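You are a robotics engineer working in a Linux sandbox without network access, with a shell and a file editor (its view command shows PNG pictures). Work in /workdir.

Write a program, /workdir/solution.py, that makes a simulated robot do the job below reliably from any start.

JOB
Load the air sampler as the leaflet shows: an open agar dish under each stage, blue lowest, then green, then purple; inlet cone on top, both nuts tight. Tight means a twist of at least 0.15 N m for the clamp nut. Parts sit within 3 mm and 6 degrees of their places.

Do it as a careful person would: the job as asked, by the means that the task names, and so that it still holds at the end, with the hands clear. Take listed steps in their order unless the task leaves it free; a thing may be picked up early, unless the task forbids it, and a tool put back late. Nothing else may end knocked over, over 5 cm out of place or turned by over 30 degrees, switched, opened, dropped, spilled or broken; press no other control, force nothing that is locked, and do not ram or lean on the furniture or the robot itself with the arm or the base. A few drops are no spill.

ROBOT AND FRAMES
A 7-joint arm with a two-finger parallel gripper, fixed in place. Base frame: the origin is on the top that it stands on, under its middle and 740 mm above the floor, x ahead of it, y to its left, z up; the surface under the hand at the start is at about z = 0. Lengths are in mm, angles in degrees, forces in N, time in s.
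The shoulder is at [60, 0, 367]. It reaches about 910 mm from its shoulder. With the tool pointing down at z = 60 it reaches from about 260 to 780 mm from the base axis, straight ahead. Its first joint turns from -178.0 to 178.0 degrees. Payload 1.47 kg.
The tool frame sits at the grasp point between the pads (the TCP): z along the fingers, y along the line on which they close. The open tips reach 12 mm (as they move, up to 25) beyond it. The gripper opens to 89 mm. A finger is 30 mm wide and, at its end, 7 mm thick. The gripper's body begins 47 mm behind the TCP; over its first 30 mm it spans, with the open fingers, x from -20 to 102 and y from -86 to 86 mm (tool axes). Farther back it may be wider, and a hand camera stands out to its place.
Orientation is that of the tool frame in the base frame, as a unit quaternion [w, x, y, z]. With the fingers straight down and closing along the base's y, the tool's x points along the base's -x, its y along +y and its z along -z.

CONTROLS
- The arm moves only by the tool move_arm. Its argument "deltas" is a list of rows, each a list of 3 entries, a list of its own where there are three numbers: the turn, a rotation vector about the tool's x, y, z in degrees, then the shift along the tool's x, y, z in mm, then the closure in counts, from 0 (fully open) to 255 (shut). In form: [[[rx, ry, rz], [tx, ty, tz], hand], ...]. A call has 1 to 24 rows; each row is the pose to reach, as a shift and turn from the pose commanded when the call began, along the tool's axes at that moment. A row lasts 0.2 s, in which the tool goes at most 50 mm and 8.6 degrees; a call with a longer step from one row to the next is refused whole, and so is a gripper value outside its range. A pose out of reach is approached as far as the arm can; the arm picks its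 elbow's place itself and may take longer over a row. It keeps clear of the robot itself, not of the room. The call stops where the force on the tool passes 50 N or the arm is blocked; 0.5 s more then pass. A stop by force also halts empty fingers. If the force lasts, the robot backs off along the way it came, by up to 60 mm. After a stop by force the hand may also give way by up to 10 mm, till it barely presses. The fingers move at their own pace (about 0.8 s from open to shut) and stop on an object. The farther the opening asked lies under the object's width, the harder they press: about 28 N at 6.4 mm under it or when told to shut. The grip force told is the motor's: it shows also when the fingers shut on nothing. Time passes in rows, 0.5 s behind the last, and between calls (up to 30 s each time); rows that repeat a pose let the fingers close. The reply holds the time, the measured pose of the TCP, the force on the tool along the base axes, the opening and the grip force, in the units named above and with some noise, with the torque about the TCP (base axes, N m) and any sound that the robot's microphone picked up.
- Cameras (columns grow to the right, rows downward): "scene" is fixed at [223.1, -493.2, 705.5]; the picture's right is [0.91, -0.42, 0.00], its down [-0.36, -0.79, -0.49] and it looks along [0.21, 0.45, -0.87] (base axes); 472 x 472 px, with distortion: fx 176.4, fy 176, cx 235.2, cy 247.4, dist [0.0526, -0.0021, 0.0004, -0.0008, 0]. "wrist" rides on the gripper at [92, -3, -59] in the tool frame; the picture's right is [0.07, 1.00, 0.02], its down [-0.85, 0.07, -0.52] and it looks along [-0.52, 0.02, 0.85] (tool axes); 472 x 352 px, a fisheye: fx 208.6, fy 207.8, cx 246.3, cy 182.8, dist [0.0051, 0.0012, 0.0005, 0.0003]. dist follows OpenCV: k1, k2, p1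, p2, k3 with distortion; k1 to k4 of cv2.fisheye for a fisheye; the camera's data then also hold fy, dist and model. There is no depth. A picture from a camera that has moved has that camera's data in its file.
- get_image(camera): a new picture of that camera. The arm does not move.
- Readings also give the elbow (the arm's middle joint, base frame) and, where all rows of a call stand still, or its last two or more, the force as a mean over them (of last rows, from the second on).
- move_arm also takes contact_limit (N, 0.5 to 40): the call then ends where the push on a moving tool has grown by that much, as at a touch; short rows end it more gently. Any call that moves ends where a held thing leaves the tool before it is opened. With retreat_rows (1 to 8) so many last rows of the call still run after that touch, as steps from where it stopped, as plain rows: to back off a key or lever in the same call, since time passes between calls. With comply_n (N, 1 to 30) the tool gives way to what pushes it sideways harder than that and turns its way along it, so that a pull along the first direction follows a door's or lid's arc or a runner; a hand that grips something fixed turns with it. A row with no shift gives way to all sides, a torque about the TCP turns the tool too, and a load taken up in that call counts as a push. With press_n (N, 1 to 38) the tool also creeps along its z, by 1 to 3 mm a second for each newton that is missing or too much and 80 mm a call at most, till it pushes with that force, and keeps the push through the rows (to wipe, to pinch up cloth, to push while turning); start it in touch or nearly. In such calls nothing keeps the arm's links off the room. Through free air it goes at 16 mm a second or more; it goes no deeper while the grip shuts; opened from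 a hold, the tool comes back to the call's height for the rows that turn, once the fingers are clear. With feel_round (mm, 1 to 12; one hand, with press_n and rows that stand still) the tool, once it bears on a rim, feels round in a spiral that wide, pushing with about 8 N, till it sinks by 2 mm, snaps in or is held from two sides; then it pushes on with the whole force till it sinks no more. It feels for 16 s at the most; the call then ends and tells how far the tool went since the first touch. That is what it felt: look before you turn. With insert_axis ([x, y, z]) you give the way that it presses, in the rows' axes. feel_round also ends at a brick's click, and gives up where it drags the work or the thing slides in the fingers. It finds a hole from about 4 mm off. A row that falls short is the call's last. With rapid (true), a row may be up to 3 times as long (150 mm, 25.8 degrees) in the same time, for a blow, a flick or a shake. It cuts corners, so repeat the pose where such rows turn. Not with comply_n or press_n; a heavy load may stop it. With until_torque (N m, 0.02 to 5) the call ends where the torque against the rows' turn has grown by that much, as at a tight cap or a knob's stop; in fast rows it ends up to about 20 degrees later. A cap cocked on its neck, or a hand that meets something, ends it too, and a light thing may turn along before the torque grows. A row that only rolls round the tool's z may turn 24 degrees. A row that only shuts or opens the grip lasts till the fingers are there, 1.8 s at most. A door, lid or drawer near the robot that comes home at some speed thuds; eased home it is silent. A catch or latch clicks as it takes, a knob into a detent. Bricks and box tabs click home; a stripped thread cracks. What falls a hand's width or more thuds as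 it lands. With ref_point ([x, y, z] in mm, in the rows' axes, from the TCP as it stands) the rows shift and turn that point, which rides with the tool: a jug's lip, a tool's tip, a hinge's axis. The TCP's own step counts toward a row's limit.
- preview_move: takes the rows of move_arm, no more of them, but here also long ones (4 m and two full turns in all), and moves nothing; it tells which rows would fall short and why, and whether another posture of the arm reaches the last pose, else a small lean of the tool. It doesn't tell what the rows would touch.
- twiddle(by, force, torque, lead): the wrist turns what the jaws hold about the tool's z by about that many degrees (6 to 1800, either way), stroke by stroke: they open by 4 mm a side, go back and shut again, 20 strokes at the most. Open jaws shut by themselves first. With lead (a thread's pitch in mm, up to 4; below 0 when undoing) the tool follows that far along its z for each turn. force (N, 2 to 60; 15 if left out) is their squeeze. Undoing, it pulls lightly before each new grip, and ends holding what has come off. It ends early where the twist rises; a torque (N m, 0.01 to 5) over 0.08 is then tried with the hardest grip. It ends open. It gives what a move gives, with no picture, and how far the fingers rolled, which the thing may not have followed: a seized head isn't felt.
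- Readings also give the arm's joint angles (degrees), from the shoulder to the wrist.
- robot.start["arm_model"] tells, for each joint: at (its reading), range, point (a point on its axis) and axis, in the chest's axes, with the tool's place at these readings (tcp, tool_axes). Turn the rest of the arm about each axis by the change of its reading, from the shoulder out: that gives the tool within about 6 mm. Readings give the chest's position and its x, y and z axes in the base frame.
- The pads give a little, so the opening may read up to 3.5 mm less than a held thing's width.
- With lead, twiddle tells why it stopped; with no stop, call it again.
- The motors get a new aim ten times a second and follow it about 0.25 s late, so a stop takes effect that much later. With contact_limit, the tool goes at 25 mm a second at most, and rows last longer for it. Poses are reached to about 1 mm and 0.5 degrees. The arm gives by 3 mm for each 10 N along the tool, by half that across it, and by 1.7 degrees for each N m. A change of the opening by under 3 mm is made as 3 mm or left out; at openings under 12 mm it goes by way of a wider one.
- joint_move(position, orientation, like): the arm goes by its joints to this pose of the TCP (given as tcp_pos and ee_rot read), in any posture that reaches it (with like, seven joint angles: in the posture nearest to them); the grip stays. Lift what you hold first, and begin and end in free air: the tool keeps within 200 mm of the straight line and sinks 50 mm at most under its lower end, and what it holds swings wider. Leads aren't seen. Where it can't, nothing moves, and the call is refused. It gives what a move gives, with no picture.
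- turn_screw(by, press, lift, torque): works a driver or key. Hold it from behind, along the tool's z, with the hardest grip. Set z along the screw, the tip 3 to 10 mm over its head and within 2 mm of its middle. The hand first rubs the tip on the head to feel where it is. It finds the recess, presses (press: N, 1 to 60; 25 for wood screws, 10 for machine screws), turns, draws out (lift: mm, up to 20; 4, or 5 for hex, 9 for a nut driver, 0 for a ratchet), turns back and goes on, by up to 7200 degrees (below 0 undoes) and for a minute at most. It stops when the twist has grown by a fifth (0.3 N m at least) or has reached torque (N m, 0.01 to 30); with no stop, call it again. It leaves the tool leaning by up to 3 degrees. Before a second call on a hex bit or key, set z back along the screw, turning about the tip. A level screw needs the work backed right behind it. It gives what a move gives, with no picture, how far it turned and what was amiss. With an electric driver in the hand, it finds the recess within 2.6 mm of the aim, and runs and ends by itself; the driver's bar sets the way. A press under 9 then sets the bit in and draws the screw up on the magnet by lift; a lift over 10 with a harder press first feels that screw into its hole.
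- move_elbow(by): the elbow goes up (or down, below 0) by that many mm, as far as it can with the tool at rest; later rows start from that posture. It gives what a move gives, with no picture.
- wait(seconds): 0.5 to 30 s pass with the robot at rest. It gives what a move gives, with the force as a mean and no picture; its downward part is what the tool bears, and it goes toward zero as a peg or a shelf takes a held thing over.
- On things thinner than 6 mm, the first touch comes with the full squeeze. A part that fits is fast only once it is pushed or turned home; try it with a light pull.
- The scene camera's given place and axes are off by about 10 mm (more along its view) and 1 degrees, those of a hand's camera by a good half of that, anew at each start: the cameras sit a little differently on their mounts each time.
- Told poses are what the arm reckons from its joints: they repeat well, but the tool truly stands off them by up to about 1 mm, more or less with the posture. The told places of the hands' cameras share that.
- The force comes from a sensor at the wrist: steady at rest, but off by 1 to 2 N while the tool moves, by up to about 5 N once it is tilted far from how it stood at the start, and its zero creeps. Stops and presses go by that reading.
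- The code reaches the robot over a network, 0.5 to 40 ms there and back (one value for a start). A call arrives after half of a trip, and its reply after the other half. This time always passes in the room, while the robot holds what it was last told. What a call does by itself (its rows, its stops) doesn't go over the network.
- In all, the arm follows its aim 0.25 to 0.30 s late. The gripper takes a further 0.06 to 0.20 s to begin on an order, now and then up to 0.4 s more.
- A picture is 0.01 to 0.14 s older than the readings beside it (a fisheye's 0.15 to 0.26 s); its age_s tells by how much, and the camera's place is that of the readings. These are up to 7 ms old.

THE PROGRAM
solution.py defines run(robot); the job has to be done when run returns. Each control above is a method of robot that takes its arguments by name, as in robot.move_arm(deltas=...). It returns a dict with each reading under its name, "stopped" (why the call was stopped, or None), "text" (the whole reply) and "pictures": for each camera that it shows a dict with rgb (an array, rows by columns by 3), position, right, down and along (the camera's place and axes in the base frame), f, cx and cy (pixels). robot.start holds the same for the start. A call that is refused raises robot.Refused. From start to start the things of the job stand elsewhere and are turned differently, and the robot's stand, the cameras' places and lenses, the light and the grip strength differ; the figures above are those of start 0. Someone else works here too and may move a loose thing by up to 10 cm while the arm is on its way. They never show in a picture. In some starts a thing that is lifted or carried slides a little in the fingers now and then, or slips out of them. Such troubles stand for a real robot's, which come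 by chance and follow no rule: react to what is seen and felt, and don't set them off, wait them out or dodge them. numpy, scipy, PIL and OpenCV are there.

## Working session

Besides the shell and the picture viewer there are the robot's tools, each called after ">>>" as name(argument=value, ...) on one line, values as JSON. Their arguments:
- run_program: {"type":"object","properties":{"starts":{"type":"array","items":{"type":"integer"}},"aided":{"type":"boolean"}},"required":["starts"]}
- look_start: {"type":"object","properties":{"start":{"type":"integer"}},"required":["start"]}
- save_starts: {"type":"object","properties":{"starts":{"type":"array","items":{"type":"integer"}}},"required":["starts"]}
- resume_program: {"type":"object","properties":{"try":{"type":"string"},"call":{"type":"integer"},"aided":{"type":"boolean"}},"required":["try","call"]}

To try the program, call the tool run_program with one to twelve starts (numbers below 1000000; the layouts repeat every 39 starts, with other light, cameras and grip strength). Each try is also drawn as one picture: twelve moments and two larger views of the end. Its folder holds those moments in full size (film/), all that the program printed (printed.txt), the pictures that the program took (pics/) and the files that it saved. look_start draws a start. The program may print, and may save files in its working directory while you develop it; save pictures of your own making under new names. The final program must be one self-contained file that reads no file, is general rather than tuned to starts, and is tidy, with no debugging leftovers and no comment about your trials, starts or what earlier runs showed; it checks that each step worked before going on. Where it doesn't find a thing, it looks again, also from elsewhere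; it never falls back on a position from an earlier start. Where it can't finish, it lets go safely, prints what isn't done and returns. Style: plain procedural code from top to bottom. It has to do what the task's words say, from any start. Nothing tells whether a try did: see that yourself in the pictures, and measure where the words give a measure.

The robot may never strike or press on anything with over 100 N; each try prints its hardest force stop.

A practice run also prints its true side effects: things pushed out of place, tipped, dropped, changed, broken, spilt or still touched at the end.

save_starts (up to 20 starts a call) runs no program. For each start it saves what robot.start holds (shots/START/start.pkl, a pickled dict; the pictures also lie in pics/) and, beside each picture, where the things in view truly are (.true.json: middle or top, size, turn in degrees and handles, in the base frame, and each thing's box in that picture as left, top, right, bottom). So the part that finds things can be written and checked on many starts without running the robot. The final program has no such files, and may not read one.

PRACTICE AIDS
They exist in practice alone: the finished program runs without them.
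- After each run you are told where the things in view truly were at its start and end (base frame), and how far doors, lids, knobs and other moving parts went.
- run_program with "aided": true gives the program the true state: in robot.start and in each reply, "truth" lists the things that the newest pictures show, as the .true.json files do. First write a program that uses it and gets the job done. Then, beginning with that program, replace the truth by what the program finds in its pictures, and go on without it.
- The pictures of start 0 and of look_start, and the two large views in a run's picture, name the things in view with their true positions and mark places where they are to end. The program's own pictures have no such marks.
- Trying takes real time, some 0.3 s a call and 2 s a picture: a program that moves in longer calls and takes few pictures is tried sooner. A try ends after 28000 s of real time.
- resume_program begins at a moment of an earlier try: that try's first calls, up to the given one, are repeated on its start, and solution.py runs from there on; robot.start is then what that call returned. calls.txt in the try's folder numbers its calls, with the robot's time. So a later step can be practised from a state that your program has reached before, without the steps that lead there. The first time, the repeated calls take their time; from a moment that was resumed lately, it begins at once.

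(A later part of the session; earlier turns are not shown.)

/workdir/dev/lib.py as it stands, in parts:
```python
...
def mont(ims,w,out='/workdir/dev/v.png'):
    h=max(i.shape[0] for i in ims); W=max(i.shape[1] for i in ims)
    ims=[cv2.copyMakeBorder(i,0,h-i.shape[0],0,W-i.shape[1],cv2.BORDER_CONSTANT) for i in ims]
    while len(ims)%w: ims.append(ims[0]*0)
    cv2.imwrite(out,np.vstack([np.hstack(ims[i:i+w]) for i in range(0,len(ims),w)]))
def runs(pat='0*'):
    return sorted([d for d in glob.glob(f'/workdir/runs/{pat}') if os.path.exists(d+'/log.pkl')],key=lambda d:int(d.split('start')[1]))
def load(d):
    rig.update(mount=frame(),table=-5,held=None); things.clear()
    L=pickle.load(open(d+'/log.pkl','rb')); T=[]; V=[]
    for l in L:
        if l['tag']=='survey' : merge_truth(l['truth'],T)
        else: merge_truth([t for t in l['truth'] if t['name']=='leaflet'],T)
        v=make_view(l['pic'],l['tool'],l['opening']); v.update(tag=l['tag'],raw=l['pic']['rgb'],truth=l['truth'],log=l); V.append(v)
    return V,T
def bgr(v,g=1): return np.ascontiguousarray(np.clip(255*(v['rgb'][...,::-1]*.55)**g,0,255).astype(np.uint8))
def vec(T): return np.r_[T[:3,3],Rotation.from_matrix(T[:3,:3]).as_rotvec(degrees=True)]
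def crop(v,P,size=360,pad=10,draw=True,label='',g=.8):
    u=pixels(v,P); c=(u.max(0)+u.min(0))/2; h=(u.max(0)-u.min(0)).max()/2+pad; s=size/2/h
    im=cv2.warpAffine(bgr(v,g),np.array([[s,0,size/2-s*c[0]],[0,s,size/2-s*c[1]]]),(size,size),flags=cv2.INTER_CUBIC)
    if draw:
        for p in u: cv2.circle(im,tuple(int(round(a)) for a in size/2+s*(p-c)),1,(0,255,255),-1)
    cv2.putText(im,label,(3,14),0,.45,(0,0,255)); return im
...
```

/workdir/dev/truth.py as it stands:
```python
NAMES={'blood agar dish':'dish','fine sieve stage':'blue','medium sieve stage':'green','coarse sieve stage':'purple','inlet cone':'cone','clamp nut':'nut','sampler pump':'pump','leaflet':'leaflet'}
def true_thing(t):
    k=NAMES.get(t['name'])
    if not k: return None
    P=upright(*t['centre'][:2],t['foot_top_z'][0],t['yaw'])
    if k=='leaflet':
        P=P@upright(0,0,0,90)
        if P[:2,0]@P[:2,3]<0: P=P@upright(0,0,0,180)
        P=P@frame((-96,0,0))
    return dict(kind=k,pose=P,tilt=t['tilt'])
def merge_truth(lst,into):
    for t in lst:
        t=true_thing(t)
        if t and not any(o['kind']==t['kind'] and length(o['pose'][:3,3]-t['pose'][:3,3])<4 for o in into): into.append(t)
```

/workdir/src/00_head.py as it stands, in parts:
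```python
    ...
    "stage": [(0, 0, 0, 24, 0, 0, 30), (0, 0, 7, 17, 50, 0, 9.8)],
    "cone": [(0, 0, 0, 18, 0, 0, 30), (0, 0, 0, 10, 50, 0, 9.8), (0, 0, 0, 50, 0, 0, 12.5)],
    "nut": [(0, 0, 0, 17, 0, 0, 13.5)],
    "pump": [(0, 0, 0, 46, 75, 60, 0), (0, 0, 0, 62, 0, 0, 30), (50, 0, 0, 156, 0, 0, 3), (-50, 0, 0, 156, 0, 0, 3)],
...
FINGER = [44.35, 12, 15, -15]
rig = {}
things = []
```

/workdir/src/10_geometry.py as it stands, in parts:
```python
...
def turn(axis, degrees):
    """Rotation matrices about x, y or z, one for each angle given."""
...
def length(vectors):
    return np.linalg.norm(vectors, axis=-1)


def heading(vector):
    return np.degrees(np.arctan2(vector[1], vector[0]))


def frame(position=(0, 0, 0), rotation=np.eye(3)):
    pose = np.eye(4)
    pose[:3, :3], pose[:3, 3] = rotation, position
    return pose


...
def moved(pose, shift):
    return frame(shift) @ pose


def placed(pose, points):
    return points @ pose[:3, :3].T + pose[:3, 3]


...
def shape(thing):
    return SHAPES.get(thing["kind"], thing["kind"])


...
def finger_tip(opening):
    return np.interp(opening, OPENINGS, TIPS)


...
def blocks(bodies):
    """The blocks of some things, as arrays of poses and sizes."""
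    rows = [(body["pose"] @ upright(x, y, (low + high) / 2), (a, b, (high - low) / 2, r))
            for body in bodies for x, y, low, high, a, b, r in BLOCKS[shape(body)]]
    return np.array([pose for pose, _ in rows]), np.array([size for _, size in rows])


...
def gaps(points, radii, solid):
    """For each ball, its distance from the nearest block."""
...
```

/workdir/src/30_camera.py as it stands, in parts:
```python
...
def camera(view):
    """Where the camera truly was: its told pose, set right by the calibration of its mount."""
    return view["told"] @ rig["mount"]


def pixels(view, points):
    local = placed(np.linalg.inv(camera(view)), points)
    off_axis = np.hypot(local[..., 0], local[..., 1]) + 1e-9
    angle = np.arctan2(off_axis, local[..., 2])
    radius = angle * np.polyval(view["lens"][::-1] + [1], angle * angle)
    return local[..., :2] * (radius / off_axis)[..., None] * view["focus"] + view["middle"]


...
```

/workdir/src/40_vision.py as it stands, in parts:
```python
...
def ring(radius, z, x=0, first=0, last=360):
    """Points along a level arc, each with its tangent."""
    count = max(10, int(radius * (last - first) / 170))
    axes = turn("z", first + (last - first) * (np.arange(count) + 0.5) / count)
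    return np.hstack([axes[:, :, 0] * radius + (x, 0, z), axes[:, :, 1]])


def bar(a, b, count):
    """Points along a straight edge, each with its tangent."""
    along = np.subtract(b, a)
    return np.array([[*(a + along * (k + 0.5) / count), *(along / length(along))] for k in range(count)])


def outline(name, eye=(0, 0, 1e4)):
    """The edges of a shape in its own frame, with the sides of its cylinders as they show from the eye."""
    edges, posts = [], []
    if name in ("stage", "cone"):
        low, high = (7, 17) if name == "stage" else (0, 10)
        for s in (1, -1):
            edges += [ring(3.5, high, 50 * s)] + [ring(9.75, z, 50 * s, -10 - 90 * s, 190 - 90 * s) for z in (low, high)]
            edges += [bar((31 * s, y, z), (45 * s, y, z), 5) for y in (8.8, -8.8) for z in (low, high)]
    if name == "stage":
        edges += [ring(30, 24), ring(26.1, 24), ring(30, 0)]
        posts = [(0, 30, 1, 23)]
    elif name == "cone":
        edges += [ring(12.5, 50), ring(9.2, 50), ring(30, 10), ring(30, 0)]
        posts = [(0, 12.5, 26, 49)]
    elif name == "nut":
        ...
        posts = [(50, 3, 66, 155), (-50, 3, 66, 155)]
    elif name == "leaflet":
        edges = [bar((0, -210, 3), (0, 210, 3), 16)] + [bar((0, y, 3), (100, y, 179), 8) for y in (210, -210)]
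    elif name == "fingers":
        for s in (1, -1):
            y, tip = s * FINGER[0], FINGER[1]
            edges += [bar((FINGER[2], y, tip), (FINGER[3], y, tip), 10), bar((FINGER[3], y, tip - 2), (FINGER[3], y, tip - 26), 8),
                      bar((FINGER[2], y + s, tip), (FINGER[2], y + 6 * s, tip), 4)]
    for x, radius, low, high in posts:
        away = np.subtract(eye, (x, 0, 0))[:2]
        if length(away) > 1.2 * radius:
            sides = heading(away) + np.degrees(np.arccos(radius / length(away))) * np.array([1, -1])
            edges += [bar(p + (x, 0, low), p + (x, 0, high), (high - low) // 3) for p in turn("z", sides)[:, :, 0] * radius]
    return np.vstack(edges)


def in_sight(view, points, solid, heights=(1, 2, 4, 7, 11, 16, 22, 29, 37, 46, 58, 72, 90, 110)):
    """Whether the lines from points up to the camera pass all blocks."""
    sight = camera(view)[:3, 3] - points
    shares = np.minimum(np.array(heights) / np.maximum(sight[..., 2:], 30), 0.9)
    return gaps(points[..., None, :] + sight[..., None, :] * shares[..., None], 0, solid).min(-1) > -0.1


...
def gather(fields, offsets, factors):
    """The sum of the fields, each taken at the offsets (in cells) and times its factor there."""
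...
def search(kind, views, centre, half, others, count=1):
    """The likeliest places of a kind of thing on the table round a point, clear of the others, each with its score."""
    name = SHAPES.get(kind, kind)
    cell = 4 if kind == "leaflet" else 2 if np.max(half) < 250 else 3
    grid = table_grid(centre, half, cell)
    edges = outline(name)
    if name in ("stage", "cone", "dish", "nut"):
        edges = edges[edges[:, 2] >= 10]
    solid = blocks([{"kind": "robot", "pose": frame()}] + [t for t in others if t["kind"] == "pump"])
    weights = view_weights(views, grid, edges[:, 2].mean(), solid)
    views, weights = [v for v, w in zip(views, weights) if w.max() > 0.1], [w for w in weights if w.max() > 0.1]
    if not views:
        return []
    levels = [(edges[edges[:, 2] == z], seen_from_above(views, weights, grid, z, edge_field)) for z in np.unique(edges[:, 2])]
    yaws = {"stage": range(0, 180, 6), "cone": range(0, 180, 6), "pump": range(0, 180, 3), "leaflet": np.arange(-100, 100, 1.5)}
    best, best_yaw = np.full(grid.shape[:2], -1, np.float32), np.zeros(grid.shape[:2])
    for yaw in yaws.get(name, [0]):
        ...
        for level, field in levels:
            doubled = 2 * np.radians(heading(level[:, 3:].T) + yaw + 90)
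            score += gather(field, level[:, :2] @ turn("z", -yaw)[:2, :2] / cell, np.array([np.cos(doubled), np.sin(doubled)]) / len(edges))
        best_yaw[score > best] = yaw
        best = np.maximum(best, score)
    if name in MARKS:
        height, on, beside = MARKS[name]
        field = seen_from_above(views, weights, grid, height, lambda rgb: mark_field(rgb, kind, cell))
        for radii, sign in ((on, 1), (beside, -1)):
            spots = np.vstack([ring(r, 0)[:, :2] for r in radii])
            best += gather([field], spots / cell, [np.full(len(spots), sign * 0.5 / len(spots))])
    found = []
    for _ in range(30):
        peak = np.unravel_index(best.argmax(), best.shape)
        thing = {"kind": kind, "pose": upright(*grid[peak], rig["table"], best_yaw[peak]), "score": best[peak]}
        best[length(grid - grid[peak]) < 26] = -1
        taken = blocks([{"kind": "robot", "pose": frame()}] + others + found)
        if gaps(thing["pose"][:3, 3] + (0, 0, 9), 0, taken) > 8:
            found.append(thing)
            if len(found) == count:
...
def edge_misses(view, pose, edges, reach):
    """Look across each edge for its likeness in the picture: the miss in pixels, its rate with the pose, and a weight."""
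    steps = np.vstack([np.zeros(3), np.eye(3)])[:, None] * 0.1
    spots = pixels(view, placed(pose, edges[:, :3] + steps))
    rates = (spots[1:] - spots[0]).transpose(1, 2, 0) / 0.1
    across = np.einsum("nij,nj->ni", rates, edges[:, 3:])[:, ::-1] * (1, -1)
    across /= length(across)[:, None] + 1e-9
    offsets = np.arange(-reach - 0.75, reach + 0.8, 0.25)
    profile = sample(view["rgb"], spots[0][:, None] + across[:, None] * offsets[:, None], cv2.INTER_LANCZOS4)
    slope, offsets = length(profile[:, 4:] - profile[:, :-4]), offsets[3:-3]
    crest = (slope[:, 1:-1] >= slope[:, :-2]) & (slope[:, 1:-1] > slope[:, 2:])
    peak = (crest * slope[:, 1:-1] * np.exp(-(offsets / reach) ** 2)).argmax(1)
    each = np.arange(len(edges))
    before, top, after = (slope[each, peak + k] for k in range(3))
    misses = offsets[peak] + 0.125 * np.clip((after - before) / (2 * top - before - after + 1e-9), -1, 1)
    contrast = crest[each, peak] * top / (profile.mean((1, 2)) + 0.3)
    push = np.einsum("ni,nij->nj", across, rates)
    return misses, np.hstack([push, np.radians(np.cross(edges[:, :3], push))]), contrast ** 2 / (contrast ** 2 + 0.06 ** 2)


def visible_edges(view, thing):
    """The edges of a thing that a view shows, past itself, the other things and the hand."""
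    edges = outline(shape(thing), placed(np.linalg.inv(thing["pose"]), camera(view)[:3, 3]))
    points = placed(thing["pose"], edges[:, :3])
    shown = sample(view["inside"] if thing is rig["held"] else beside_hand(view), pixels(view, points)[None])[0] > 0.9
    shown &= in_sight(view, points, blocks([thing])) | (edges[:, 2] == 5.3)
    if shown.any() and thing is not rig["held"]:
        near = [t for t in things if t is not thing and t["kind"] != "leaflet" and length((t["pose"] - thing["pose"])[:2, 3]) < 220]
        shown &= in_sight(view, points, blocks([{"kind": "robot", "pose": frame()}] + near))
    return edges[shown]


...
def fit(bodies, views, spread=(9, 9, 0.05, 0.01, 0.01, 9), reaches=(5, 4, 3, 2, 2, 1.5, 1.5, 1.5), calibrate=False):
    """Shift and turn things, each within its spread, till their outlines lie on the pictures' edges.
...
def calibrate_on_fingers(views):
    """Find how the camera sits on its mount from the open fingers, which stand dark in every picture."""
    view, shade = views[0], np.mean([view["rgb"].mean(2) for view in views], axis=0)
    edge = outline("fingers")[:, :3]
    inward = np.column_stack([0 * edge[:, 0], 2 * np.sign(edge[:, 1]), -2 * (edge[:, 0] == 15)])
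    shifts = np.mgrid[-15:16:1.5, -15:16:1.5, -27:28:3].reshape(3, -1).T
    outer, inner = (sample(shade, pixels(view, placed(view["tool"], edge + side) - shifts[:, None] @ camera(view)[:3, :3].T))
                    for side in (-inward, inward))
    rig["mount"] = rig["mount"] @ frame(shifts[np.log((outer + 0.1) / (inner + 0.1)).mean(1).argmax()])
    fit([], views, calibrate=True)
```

```bash
cd /workdir/dev; cat >> lib.py <<'E'
def refcal(d,V,dz=2.3):
    M,z=pickle.load(open(d+'/ref.pkl','rb')); v=V[0]
    rig['mount']=np.linalg.inv(v['told'])@moved(v['told']@M,-v['tool'][:3,2]*dz); rig['table']=z+dz
E
cat > t3.py <<'E'
from lib import *
import lib
for d in runs('009*'):
    V,T=load(d); refcal(d,V); out=[]
    for op in (88.8,76,66,43):
        W=[v for v in V if abs(v['opening']-op)<1]
        if not W: continue
        x=np.array([op/2,finger_tip(op)-2,15.5,-14.5,0])
        for reach in(5,4,3,2,2,2):
            A=[];B=[]; lib.FINGER[:]=x[:4]; e=outline('fingers'); e[:,1]+=x[4]
            D=[]
            for k in range(4): lib.FINGER[:]=x[:4]+np.eye(4)[k]; D.append(outline('fingers')[:,:3]+[0,x[4],0]-e[:,:3])
            D.append(0*D[0]+[0,1,0])
            for v in W:
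                m,r,w=edge_misses(v,v['tool'],e,reach); w=np.sqrt(w/(1+(3*m/reach)**2)); A.append(np.array([(r[:,:3]*q).sum(1) for q in D]).T*w[:,None]); B.append(m*w)
            x+=np.linalg.lstsq(np.vstack(A+[np.array([[0,0,1,1,0]])*5]),np.concatenate(B+[[5*(1.1-x[2]-x[3])]]),rcond=None)[0]
        out.append(np.r_[x[0]*2-np.mean([v['opening'] for v in W]),x[1]-finger_tip(op),x[2]-x[3],x[4]])
    print(d[-8:],*out)
E
python3 t3.py
```

```text
9_start1 [-0.19 -2.22 29.26  0.18] [-0.3  -2.   29.27  0.29] [-0.3  -2.34 29.06  0.18] [ 0.2  -2.23 29.3   0.17]
9_start2 [-0.09 -1.51 29.15  0.12] [-0.48 -1.49 29.17  0.38] [-0.12 -1.51 29.15  0.08] [ 0.37 -1.66 29.19 -0.09]
9_start3 [-0.18 -1.95 29.24  0.31] [ 0.02 -1.53 29.17  0.39] [-0.05 -2.22 29.26  0.27] [-0.03 -2.41 29.27  0.4 ]
9_start6 [-0.27 -1.89 29.4   0.44] [-0.2  -1.39 29.38  0.45] [-0.25 -2.08 29.33  0.43] [-0.11 -2.36 29.29  0.17]
9_start9 [-0.43 -1.86 29.3   0.56] [-0.54 -1.66 29.19  0.31] [-0.33 -2.22 29.12  0.58] [ 0.03 -1.9  29.33  0.27]
_start10 [ 0.02 -1.34 29.19  0.28] [-0.13 -1.29 29.31  0.29] [-0.06 -1.76 29.18  0.03] [ 0.38 -1.27 29.19 -0.14]
_start12 [-0.38 -2.43 29.2   0.3 ] [-0.38 -2.17 29.16  0.27] [-0.2  -2.55 29.23  0.33] [-0.1  -2.56 29.16  0.18]
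_start13 [-0.15 -2.26 29.27  0.28] [-0.04 -2.17 29.47  0.33] [ 0.06 -2.46 29.4   0.15] [-0.03 -2.48 29.46  0.14]
_start18 [-0.26 -2.05 29.23  0.3 ] [-0.34 -1.58 29.2   0.17] [-0.46 -2.42 29.08  0.32] [ 0.16 -2.38 29.19  0.25]
_start22 [-0.01 -1.77 29.38  0.41] [-0.39 -1.69 29.34  0.21] [-0.18 -2.21 29.4   0.43] [ 0.18 -1.87 29.38  0.51]
_start30 [-0.12 -1.92 29.28  0.31] [-0.19 -1.48 29.46  0.28] [ 0.05 -1.95 29.38  0.3 ] [ 0.12 -2.14 29.2   0.09]
_start35 [ 0.18 -1.78 29.26  0.36] [ 0.15 -1.53 29.1   0.32] [ 0.35 -1.94 29.08  0.22] [ 0.17 -1.74 29.06  0.27]
```

```bash
cd /workdir && python3 - <<'E'
s=open('src/40_vision.py').read()
a=s.index('        for s in (1, -1):\n            y, tip'); b=s.index('    for x, radius, low, high in posts')
s=s[:a]+'''        for y in (44.6, -44):
            edges += [bar((15.2, y, 10.1), (-14.1, y, 10.1), 10), bar((-14.1, y, 8), (-14.1, y, -16), 8),
                      bar((15.2, 1.02 * y, 10.1), (15.2, 1.14 * y, 10.1), 4)]
'''+s[b:]
s=s.replace("(edge[:, 0] == 15)","(edge[:, 0] > 15)")
open('src/40_vision.py','w').write(s)
E
sed -i '/^FINGER = /d' src/00_head.py; cd dev; cat > t4.py <<'E'
from lib import *
ims=[]; Z={}
for n,d in enumerate(runs('009*')):
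    V,T=load(d); S=[v for v in V if v['tag']=='survey']; calibrate_on_fingers(S); M=rig['mount']; refcal(d,V); print(d[-8:],vec(np.linalg.inv(rig['mount'])@M)); things.extend(T)
    for t in T:
        if t['kind']=='leaflet': continue
        t['pose'][2,3]=rig['table']; P0=t['pose']; far=[]
        for v in V:
            r=length((v['told']-P0)[:3,3])
            if len(visible_edges(v,t))<.5*len(outline(shape(t))) or length((v['told']-P0)[:2,3])>v['told'][2,3]: continue
            fit([t],[v],spread=(9,9,30,.01,.01,9)); Z.setdefault((shape(t),'near' if r<270 else 'far'),[]).append([(t['pose'][2,3]-P0[2,3])/v['told'][2,3]*100,t['match']]); t['pose']=P0
            fit([t],[v]); u=(P0-v['told'])[:2,3]; u/=length(u); Z[(shape(t),'near' if r<270 else 'far')][-1]+=[(t['pose']-P0)[:2,3]@u,(t['pose']-P0)[:2,3]@[u[1],-u[0]]]
            if n in(0,5) and t is [o for o in T if shape(o)==shape(t)][0]: far.append((r,crop(v,placed(t['pose'],visible_edges(v,t)[:,:3]),370,5)))
            t['pose']=P0
        if far: far.sort(key=lambda a:a[0]); ims+=[far[0][1],far[-1][1]]
for k in sorted(Z): print(k,len(Z[k]),'scale%,match,along,across',np.median(Z[k],0),np.std(Z[k],0))
mont(ims[0:10:2]+ims[1:10:2]+ims[10::2]+ims[11::2],5)
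E
python3 t4.py
```

```text
9_start1 [ 0.11 -0.13  0.41 -0.01  0.03  0.06]
9_start2 [ 0.5  -0.41  0.1  -0.3  -0.03  0.15]
9_start3 [-0.23 -0.22  0.08 -0.08  0.09 -0.03]
9_start6 [-0.1  -0.38  0.08 -0.19 -0.02  0.04]
9_start9 [-0.13  0.01 -0.06 -0.01 -0.05  0.03]
_start10 [-0.59  0.15  0.04 -0.14  0.24 -0.1 ]
_start12 [ 0.51 -0.3   0.18  0.05 -0.21  0.1 ]
_start13 [-0.16  0.12  0.36  0.13  0.1  -0.01]
_start18 [-0.09 -0.25  0.12 -0.09  0.02 -0.05]
_start22 [-0.28  0.12  0.18 -0.03  0.03 -0.09]
_start30 [-0.03  0.05  0.25  0.01  0.03  0.04]
_start35 [-0.43  0.2   0.42 -0.03  0.14 -0.04]
('cone', 'far') 59 scale%,match,along,across [-0.64  0.79  0.12  0.08] [0.7  0.07 0.66 0.56]
('cone', 'near') 18 scale%,match,along,across [ 0.11  0.84 -0.17 -0.2 ] [0.16 0.06 0.42 0.5 ]
('dish', 'far') 194 scale%,match,along,across [-7.13  0.69  1.26 -0.04] [4.4  0.08 1.47 0.79]
('dish', 'near') 61 scale%,match,along,across [-0.45  0.56  0.76 -0.11] [2.79 0.09 0.55 0.5 ]
('nut', 'far') 135 scale%,match,along,across [-0.93  0.84 -0.39  0.02] [1.01 0.06 0.77 0.64]
('nut', 'near') 42 scale%,match,along,across [-0.13  0.85 -0.07 -0.23] [0.52 0.04 0.63 0.77]
('pump', 'far') 108 scale%,match,along,across [-0.03  0.7   0.05  0.01] [0.74 0.07 0.71 0.52]
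('pump', 'near') 9 scale%,match,along,across [-0.04  0.73 -0.11 -0.05] [0.28 0.05 0.71 0.42]
('stage', 'far') 230 scale%,match,along,across [-2.23  0.7  -0.17  0.24] [2.09 0.07 0.66 0.5 ]
('stage', 'near') 89 scale%,match,along,across [-0.22  0.8   0.01 -0.16] [0.56 0.04 0.43 0.4 ]
```

View /workdir/dev/v.png

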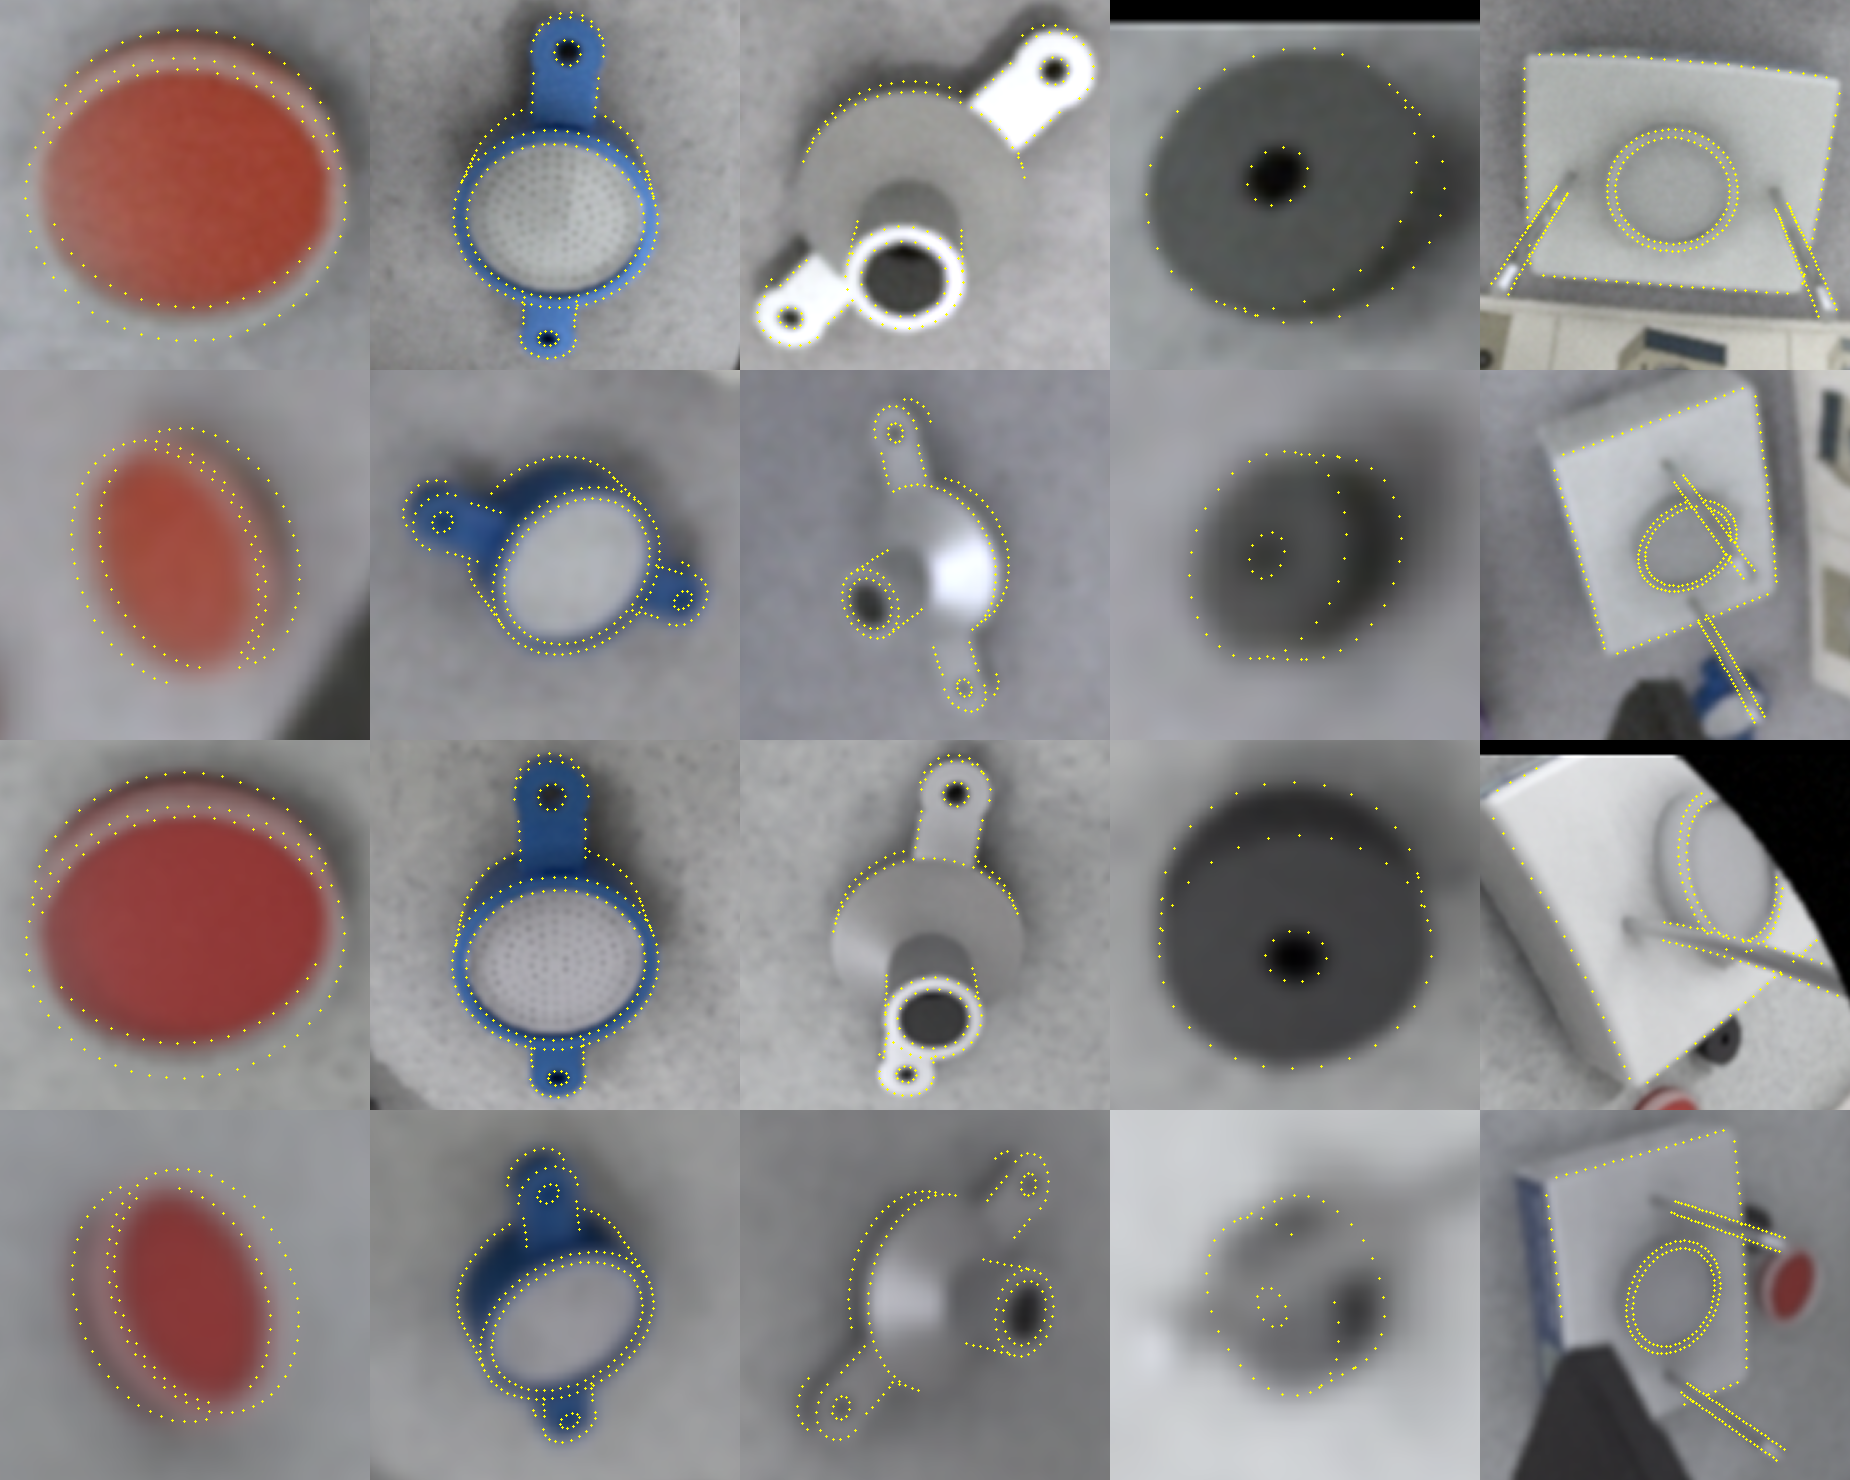

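```bash
cd /workdir && python3 - <<'E'
s=open('src/40_vision.py').read()
s=s.replace('''    contrast = crest[each, peak] * top / (profile.mean((1, 2)) + 0.3)
''','''    apart = (spots[0] + across * misses[:, None])[:, None] - spots[0]
    rivals = (length(apart) < 3) & (np.abs(across @ across.T) > 0.9) & (np.abs((apart * across).sum(2)) < np.abs(misses)[:, None] - 0.4 * reach)
    contrast = (crest[each, peak] & ~rivals.any(1)) * top / (profile.mean((1, 2)) + 0.3)
''')
open('src/40_vision.py','w').write(s)
E
cd dev; cat > t5.py <<'E'
from lib import *
D=[]
for n,d in enumerate(runs('009*')):
    V,T=load(d); refcal(d,V); things.extend(T)
    for t in T:
        t['pose'][2,3]=rig['table']
        for v in V:
            if t['kind']!='leaflet' and length((v['told']-t['pose'])[:3,3])<(320 if t['kind']=='pump' else 260) and length((v['told']-t['pose'])[:2,3])<1.4*v['told'][2,3] and len(visible_edges(v,t))>.5*len(outline(shape(t))):
                D.append((shape(t),t['pose'],dict(rgb=v['rgb'],told=camera(v),lens=v['lens'],focus=v['focus'],middle=v['middle'])))
rig['mount']=frame()
def reg(name,lab,r,z,mid,span,x=0):
    for reach in(3,2,2,1.5,1.5,1.5):
        A=[];B=[];W=[]
        for s,P,v in D:
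            if s!=name: continue
            h=heading(placed(np.linalg.inv(P),v['told'][:3,3])-(x,0,0)); e=ring(r,z,x,h+mid-span,h+mid+span)
            m,J,w=edge_misses(v,P,e,reach); W.append(w.mean()); w=np.sqrt(w/(1+(2*m/reach)**2)); A.append(np.c_[(J[:,:2]*(e[:,:2]-(x,0))/r).sum(1),J[:,2]]*w[:,None]); B.append(m*w)
        dr,dz=np.linalg.lstsq(np.vstack(A),np.concatenate(B),rcond=None)[0]; r+=dr; z+=dz
    print(name,lab,round(r,2),round(z,2),'w',np.mean(W).round(2),'rms',np.concatenate(B).std().round(2))
reg('dish','far agar',23.3,6.5,180,85); reg('dish','near inner',23,13,0,80); reg('dish','near bottom',25,0,0,75); reg('dish','far top',25,13,180,85); reg('dish','near top',25.5,13,0,50)
reg('stage','far inner',26.1,21,180,85); reg('stage','near inner',26.1,24,0,85); reg('stage','far top',30,24,180,85); reg('stage','near top',30,24,0,70); reg('stage','near bottom',30,0,0,75); reg('stage','hole',3.5,17,0,180,50)
reg('nut','far top',13.5,17,180,90); reg('nut','near top',13.5,17,0,60); reg('nut','near bottom',13.5,5,0,75); reg('nut','hole',3,17,0,180)
reg('cone','out',12.5,50,0,180); reg('cone','in',9.2,50,0,180); reg('cone','neck',12.5,24,0,75); reg('cone','skirt',30,10,0,120); reg('cone','bottom',30,0,0,75); reg('cone','hole',3.5,10,0,180,50)
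reg('pump','far out',30,62,180,85); reg('pump','near out',30,62,0,85); reg('pump','far in',26.1,62,180,85); reg('pump','near in',26.1,62,0,85); reg('pump','foot',30,46,0,70)
E
python3 t5.py
```

```text
dish far agar 24.13 6.09 w 0.84 rms 0.39
dish near inner 22.58 13.1 w 0.88 rms 0.39
dish near bottom 24.72 0.86 w 0.89 rms 0.41
dish far top 25.76 10.62 w 0.5 rms 0.36
dish near top 26.51 15.5 w 0.73 rms 0.41
stage far inner 26.03 20.37 w 0.96 rms 0.34
stage near inner 26.1 23.99 w 0.91 rms 0.35
stage far top 29.87 24.18 w 0.8 rms 0.3
stage near top 30.09 24.18 w 0.89 rms 0.35
stage near bottom 29.5 -0.82 w 0.67 rms 0.32
stage hole 3.3 17.01 w 0.96 rms 0.35
nut far top 13.51 16.61 w 0.91 rms 0.37
nut near top 13.48 16.53 w 0.81 rms 0.39
nut near bottom 13.27 4.91 w 0.9 rms 0.39
nut hole 2.79 16.97 w 0.93 rms 0.38
cone out 12.57 50.03 w 0.86 rms 0.37
cone in 9.09 50.16 w 0.98 rms 0.38
cone neck 12.63 24.65 w 0.91 rms 0.34
cone skirt 29.94 9.89 w 0.84 rms 0.35
cone bottom 29.05 -1.29 w 0.62 rms 0.39
cone hole 3.29 10.21 w 0.91 rms 0.33
pump far out 30.65 60.12 w 0.58 rms 0.31
pump near out 29.98 62.05 w 0.79 rms 0.32
pump far in 26.33 61.88 w 0.87 rms 0.31
pump near in 26.23 62.58 w 0.44 rms 0.24
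pump foot 29.37 47.08 w 0.64 rms 0.38
```

```bash
cd /workdir && python3 - <<'E'
s=open('src/40_vision.py').read()
a=s.index('def outline('); b=s.index('def in_sight(')
s=s[:a]+'''def outline(name, eye=None):
    """The edges of a shape in its own frame as they show from the eye; without one, those that show from all round."""
    edges, posts = [], []
    side = 0 if eye is None else heading(eye)
    near, far = (0, side - 88, side + 88), (0, side + 92, side + 268)
    if name in ("stage", "cone"):
        low, high = (7, 17) if name == "stage" else (0, 10)
        for s in (1, -1):
            edges += [ring(3.3, high, 50 * s)] + [ring(9.75, z, 50 * s, -10 - 90 * s, 190 - 90 * s) for z in (low, high)]
            edges += [bar((31 * s, y, z), (45 * s, y, z), 5) for y in (8.8, -8.8) for z in (low, high)]
    if name == "stage":
        edges += [ring(30, 24), ring(30, 0), ring(26.1, 24, *near), ring(26.1, 24 if eye is None else 20.4, *far)]
        posts = [(0, 30, 1, 23)]
    elif name == "cone":
        edges += [ring(12.5, 50), ring(9.1, 50), ring(30, 10), ring(30, 0)]
        posts = [(0, 12.5, 26, 49)]
    elif name == "nut":
        edges, posts = [ring(13.5, 16.7), ring(2.8, 16.7), ring(13.4, 5)], [(0, 13.5, 5, 17)]
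    elif name == "dish":
        edges = [ring(22.8, 10)] if eye is None else [ring(24.1, 6.1, *far), ring(22.6, 13, *near), ring(24.8, 0.9, *near)]
    elif name == "jar":
        edges = [ring(26.5, 106)]
    elif name == "pump":
        edges, posts = [ring(30, 62), ring(26.2, 62)], [(50, 3, 66, 155), (-50, 3, 66, 155)]
        for s in (1, -1):
            edges += [bar((-70, 59.2 * s, 45.7), (70, 59.2 * s, 45.7), 24), bar((74.3 * s, -55, 45.7), (74.3 * s, 55, 45.7), 20)]
    elif name == "leaflet":
        return np.vstack([bar((0, -210, 3), (0, 210, 3), 16)] + [bar((0, y, 3), (100, y, 179), 8) for y in (210, -210)])
    elif name == "fingers":
        return np.vstack([edge for y in (44.6, -44) for edge in (
            bar((15.2, y, 10), (-14.1, y, 10), 10), bar((-14.1, y, 8), (-14.1, y, -16), 8), bar((15.2, 1.02 * y, 10), (15.2, 1.14 * y, 10), 4))])
    if eye is None:
        return np.vstack([edge for edge in edges if edge[0, 2] >= 10])
    for x, radius, low, high in posts:
        away = np.subtract(eye, (x, 0, 0))[:2]
        if length(away) > 1.2 * radius:
            sides = heading(away) + np.degrees(np.arccos(radius / length(away))) * np.array([1, -1])
            edges += [bar(p + (x, 0, low), p + (x, 0, high), (high - low) // 3) for p in turn("z", sides)[:, :, 0] * radius]
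    return np.vstack(edges)


'''+s[b:]
s=s.replace('''    if name in ("stage", "cone", "dish", "nut"):
        edges = edges[edges[:, 2] >= 10]
''','')
s=s.replace("| (edges[:, 2] == 5.3)","| (gaps(points, 0, blocks([thing])) < -0.8)")
s=s.replace('''        for radii, sign in ((on, 1), (beside, -1)):
            spots = np.vstack([ring(r, 0)[:, :2] for r in radii])
            best += gather([field], spots / cell, [np.full(len(spots), sign * 0.5 / len(spots))])
''','''        on, beside = (np.vstack([ring(r, 0)[:, :2] for r in radii]) / cell for radii in (on, beside))
        mark = gather([field], on, [np.ones(len(on)) / len(on)]) - gather([field], beside, [np.ones(len(beside)) / len(beside)])
        best = (best + mark / 2) * np.clip(mark / 0.15, 0, 1)
''')
open('src/40_vision.py','w').write(s)
s=open('src/00_head.py').read()
s=s.replace('"cone": [(0, 0, 0, 18, 0, 0, 30),','"cone": [(0, 0, 0, 10, 0, 0, 30), (0, 0, 0, 17, 0, 0, 21),').replace('"nut": [(0, 0, 0, 17,','"nut": [(0, 0, 0, 16.7,')
open('src/00_head.py','w').write(s)
E
cd dev; cat > t6.py <<'E'
from lib import *
Z={}
for n,d in enumerate(runs(sys.argv[1])):
    V,T=load(d); refcal(d,V); things.extend(T)
    for v in V:
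        if v['tag']=='survey': continue
        for t in T:
            if t['kind']=='leaflet': continue
            t['pose'][2,3]=rig['table']; r=length((v['told']-t['pose'])[:2,3]); fr=len(visible_edges(v,t))/len(outline(shape(t)))
            aim=v['tag'].endswith(t['kind']) and length((v['tool']-t['pose'])[:2,3])<85
            if not aim and (fr<.8 or r>1.2*v['told'][2,3]): continue
            f=search(t['kind'],[v],t['pose'][:2,3],190,[o for o in T if o is not t],3)
            good=[x['score'] for x in f if length((x['pose']-t['pose'])[:2,3])<7]; bad=[x['score'] for x in f if length((x['pose']-t['pose'])[:2,3])>=7]
            Z.setdefault((shape(t),aim),[]).append((max(good+[0]),max(bad+[0])))
            if max(good+[0])<max(bad+[0])+.15: print(d[-8:],v['tag'],t['kind'],aim,round(fr,2),round(r),good,bad)
for k in sorted(Z): z=np.array(Z[k]); print(k,len(z),np.sort(z[:,0])[:5],np.median(z[:,0]).round(2),np.sort(z[:,1])[-5:])
E
time python3 t6.py '009*'
```

```text
9_start1 hover dish nut False 0.92 71 [] [np.float32(0.8468603), np.float32(0.16680546), np.float32(0.16397326)]
9_start2 hover dish nut False 1.55 96 [] [np.float32(0.8179395), np.float32(0.49294364), np.float32(0.34599596)]
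9_start6 cal cone False 0.81 177 [] [np.float32(0.48906857), np.float32(0.42650765), np.float32(0.41218284)]
9_start6 pump nut False 0.97 304 [] [np.float32(0.78815496), np.float32(0.2267519), np.float32(0.18049628)]
9_start6 pump nut False 0.84 301 [] [np.float32(0.62482774), np.float32(0.2864454), np.float32(0.23839098)]
9_start6 hover nut nut True 1.58 161 [] [np.float32(0.7467059), np.float32(0.42744344), np.float32(0.34708148)]
_start10 hover dish nut False 1.58 142 [] [np.float32(0.6795614), np.float32(0.45920822), np.float32(0.39733455)]
_start10 hover nut nut True 1.53 90 [] [np.float32(0.8117278), np.float32(0.68805563), np.float32(0.43047902)]
_start18 pump nut False 0.87 204 [] [np.float32(0.84618604), np.float32(0.29508412), np.float32(0.21075433)]
_start22 pump nut False 1.5 266 [np.float32(0.5482671)] [np.float32(0.56312823), np.float32(0.45495713)]
_start30 hover nut dish False 1.08 150 [] [np.float32(1.1713187), np.float32(-0.0), np.float32(-0.0)]
_start35 pump dish False 0.94 288 [] [np.float32(0.8975997), np.float32(0.010543517), np.float32(0.0)]
_start35 hover nut nut False 0.87 97 [] [np.float32(0.63500535), np.float32(0.47372904), np.float32(0.20471002)]
('cone', False) 22 [0.   0.86 0.9  0.91 0.92] 1.02 [0.52 0.54 0.55 0.58 0.58]
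('cone', np.True_) 12 [0.98 1.   1.02 1.04 1.04] 1.06 [0.61 0.62 0.65 0.65 0.68]
('dish', False) 104 [0.   0.   0.49 0.61 0.75] 1.3 [0.04 0.05 0.11 0.9  1.17]
('dish', np.True_) 36 [1.18 1.28 1.29 1.39 1.41] 1.44 [0.03 0.04 0.05 0.05 0.1 ]
('nut', np.False_) 72 [0. 0. 0. 0. 0.] 1.1 [0.79 0.82 0.84 0.85 0.85]
('nut', np.True_) 24 [0.   0.   0.94 1.11 1.12] 1.18 [0.57 0.59 0.68 0.75 0.81]
('pump', False) 14 [0.58 0.59 0.61 0.63 0.64] 0.68 [0.28 0.28 0.29 0.31 0.32]
('pump', np.True_) 43 [0.58 0.63 0.64 0.64 0.66] 0.71 [0.36 0.38 0.4  0.44 0.44]
('stage', False) 145 [0.56 0.6  0.63 0.69 0.71] 1.07 [0.36 0.37 0.4  0.4  0.42]
('stage', np.True_) 36 [0.7  0.72 0.75 0.75 0.85] 1.16 [0.29 0.3  0.3  0.32 0.35]
real	0m54.885s
user	0m54.899s
sys	0m0.136s
```

```bash
cd /workdir/dev; cat > t7.py <<'E'
from lib import *
ims=[]
for n,d in enumerate(runs(sys.argv[1])):
    if int(d.split('start')[1]) not in(1,2,6,10,30,35): continue
    V,T=load(d); refcal(d,V); things.extend(T)
    for v in V:
        if not v['tag'].startswith('hover'): continue
        for t in T:
            if t['kind'] not in('nut','dish'): continue
            t['pose'][2,3]=rig['table']; r=length((v['told']-t['pose'])[:2,3]); fr=len(visible_edges(v,t))/len(outline(shape(t)))
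            if (fr<.8 or r>170): continue
            f=search(t['kind'],[v],t['pose'][:2,3],190,[o for o in T if o is not t],3)
            if length((f[0]['pose']-t['pose'])[:2,3])>7:
                im=bgr(v); print(d[-8:],t['kind'],t['pose'][:2,3],[x['pose'][:2,3] for x in f])
                cv2.circle(im,pixels(v,t['pose'][:3,3]+(0,0,12)).astype(int).tolist(),3,(0,255,0),-1)
                for x in f: cv2.putText(im,f"x{x['score']:.2f}",pixels(v,x['pose'][:3,3]+(0,0,12)).astype(int).tolist(),0,.4,(0,0,255))
                ims.append(im)
mont(ims,4)
E
python3 t7.py '009*'
```

```text
9_start1 nut [331. 535.] [array([327., 529.]), array([425., 423.]), array([349., 355.])]
9_start2 nut [ 594. -239.] [array([ 590., -249.]), array([ 414., -297.]), array([ 514., -387.])]
9_start6 nut [141.  37.] [array([161.,  33.]), array([277., 137.]), array([271.,  37.])]
_start10 nut [454. 282.] [array([470., 274.]), array([482., 466.]), array([432., 300.])]
_start10 nut [454. 282.] [array([470., 280.]), array([320., 414.]), array([482., 466.])]
_start30 dish [392. 460.] [array([386., 456.]), array([206., 274.]), array([258., 274.])]
_start35 nut [823. 316.] [array([821., 308.]), array([685., 170.]), array([857., 156.])]
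```

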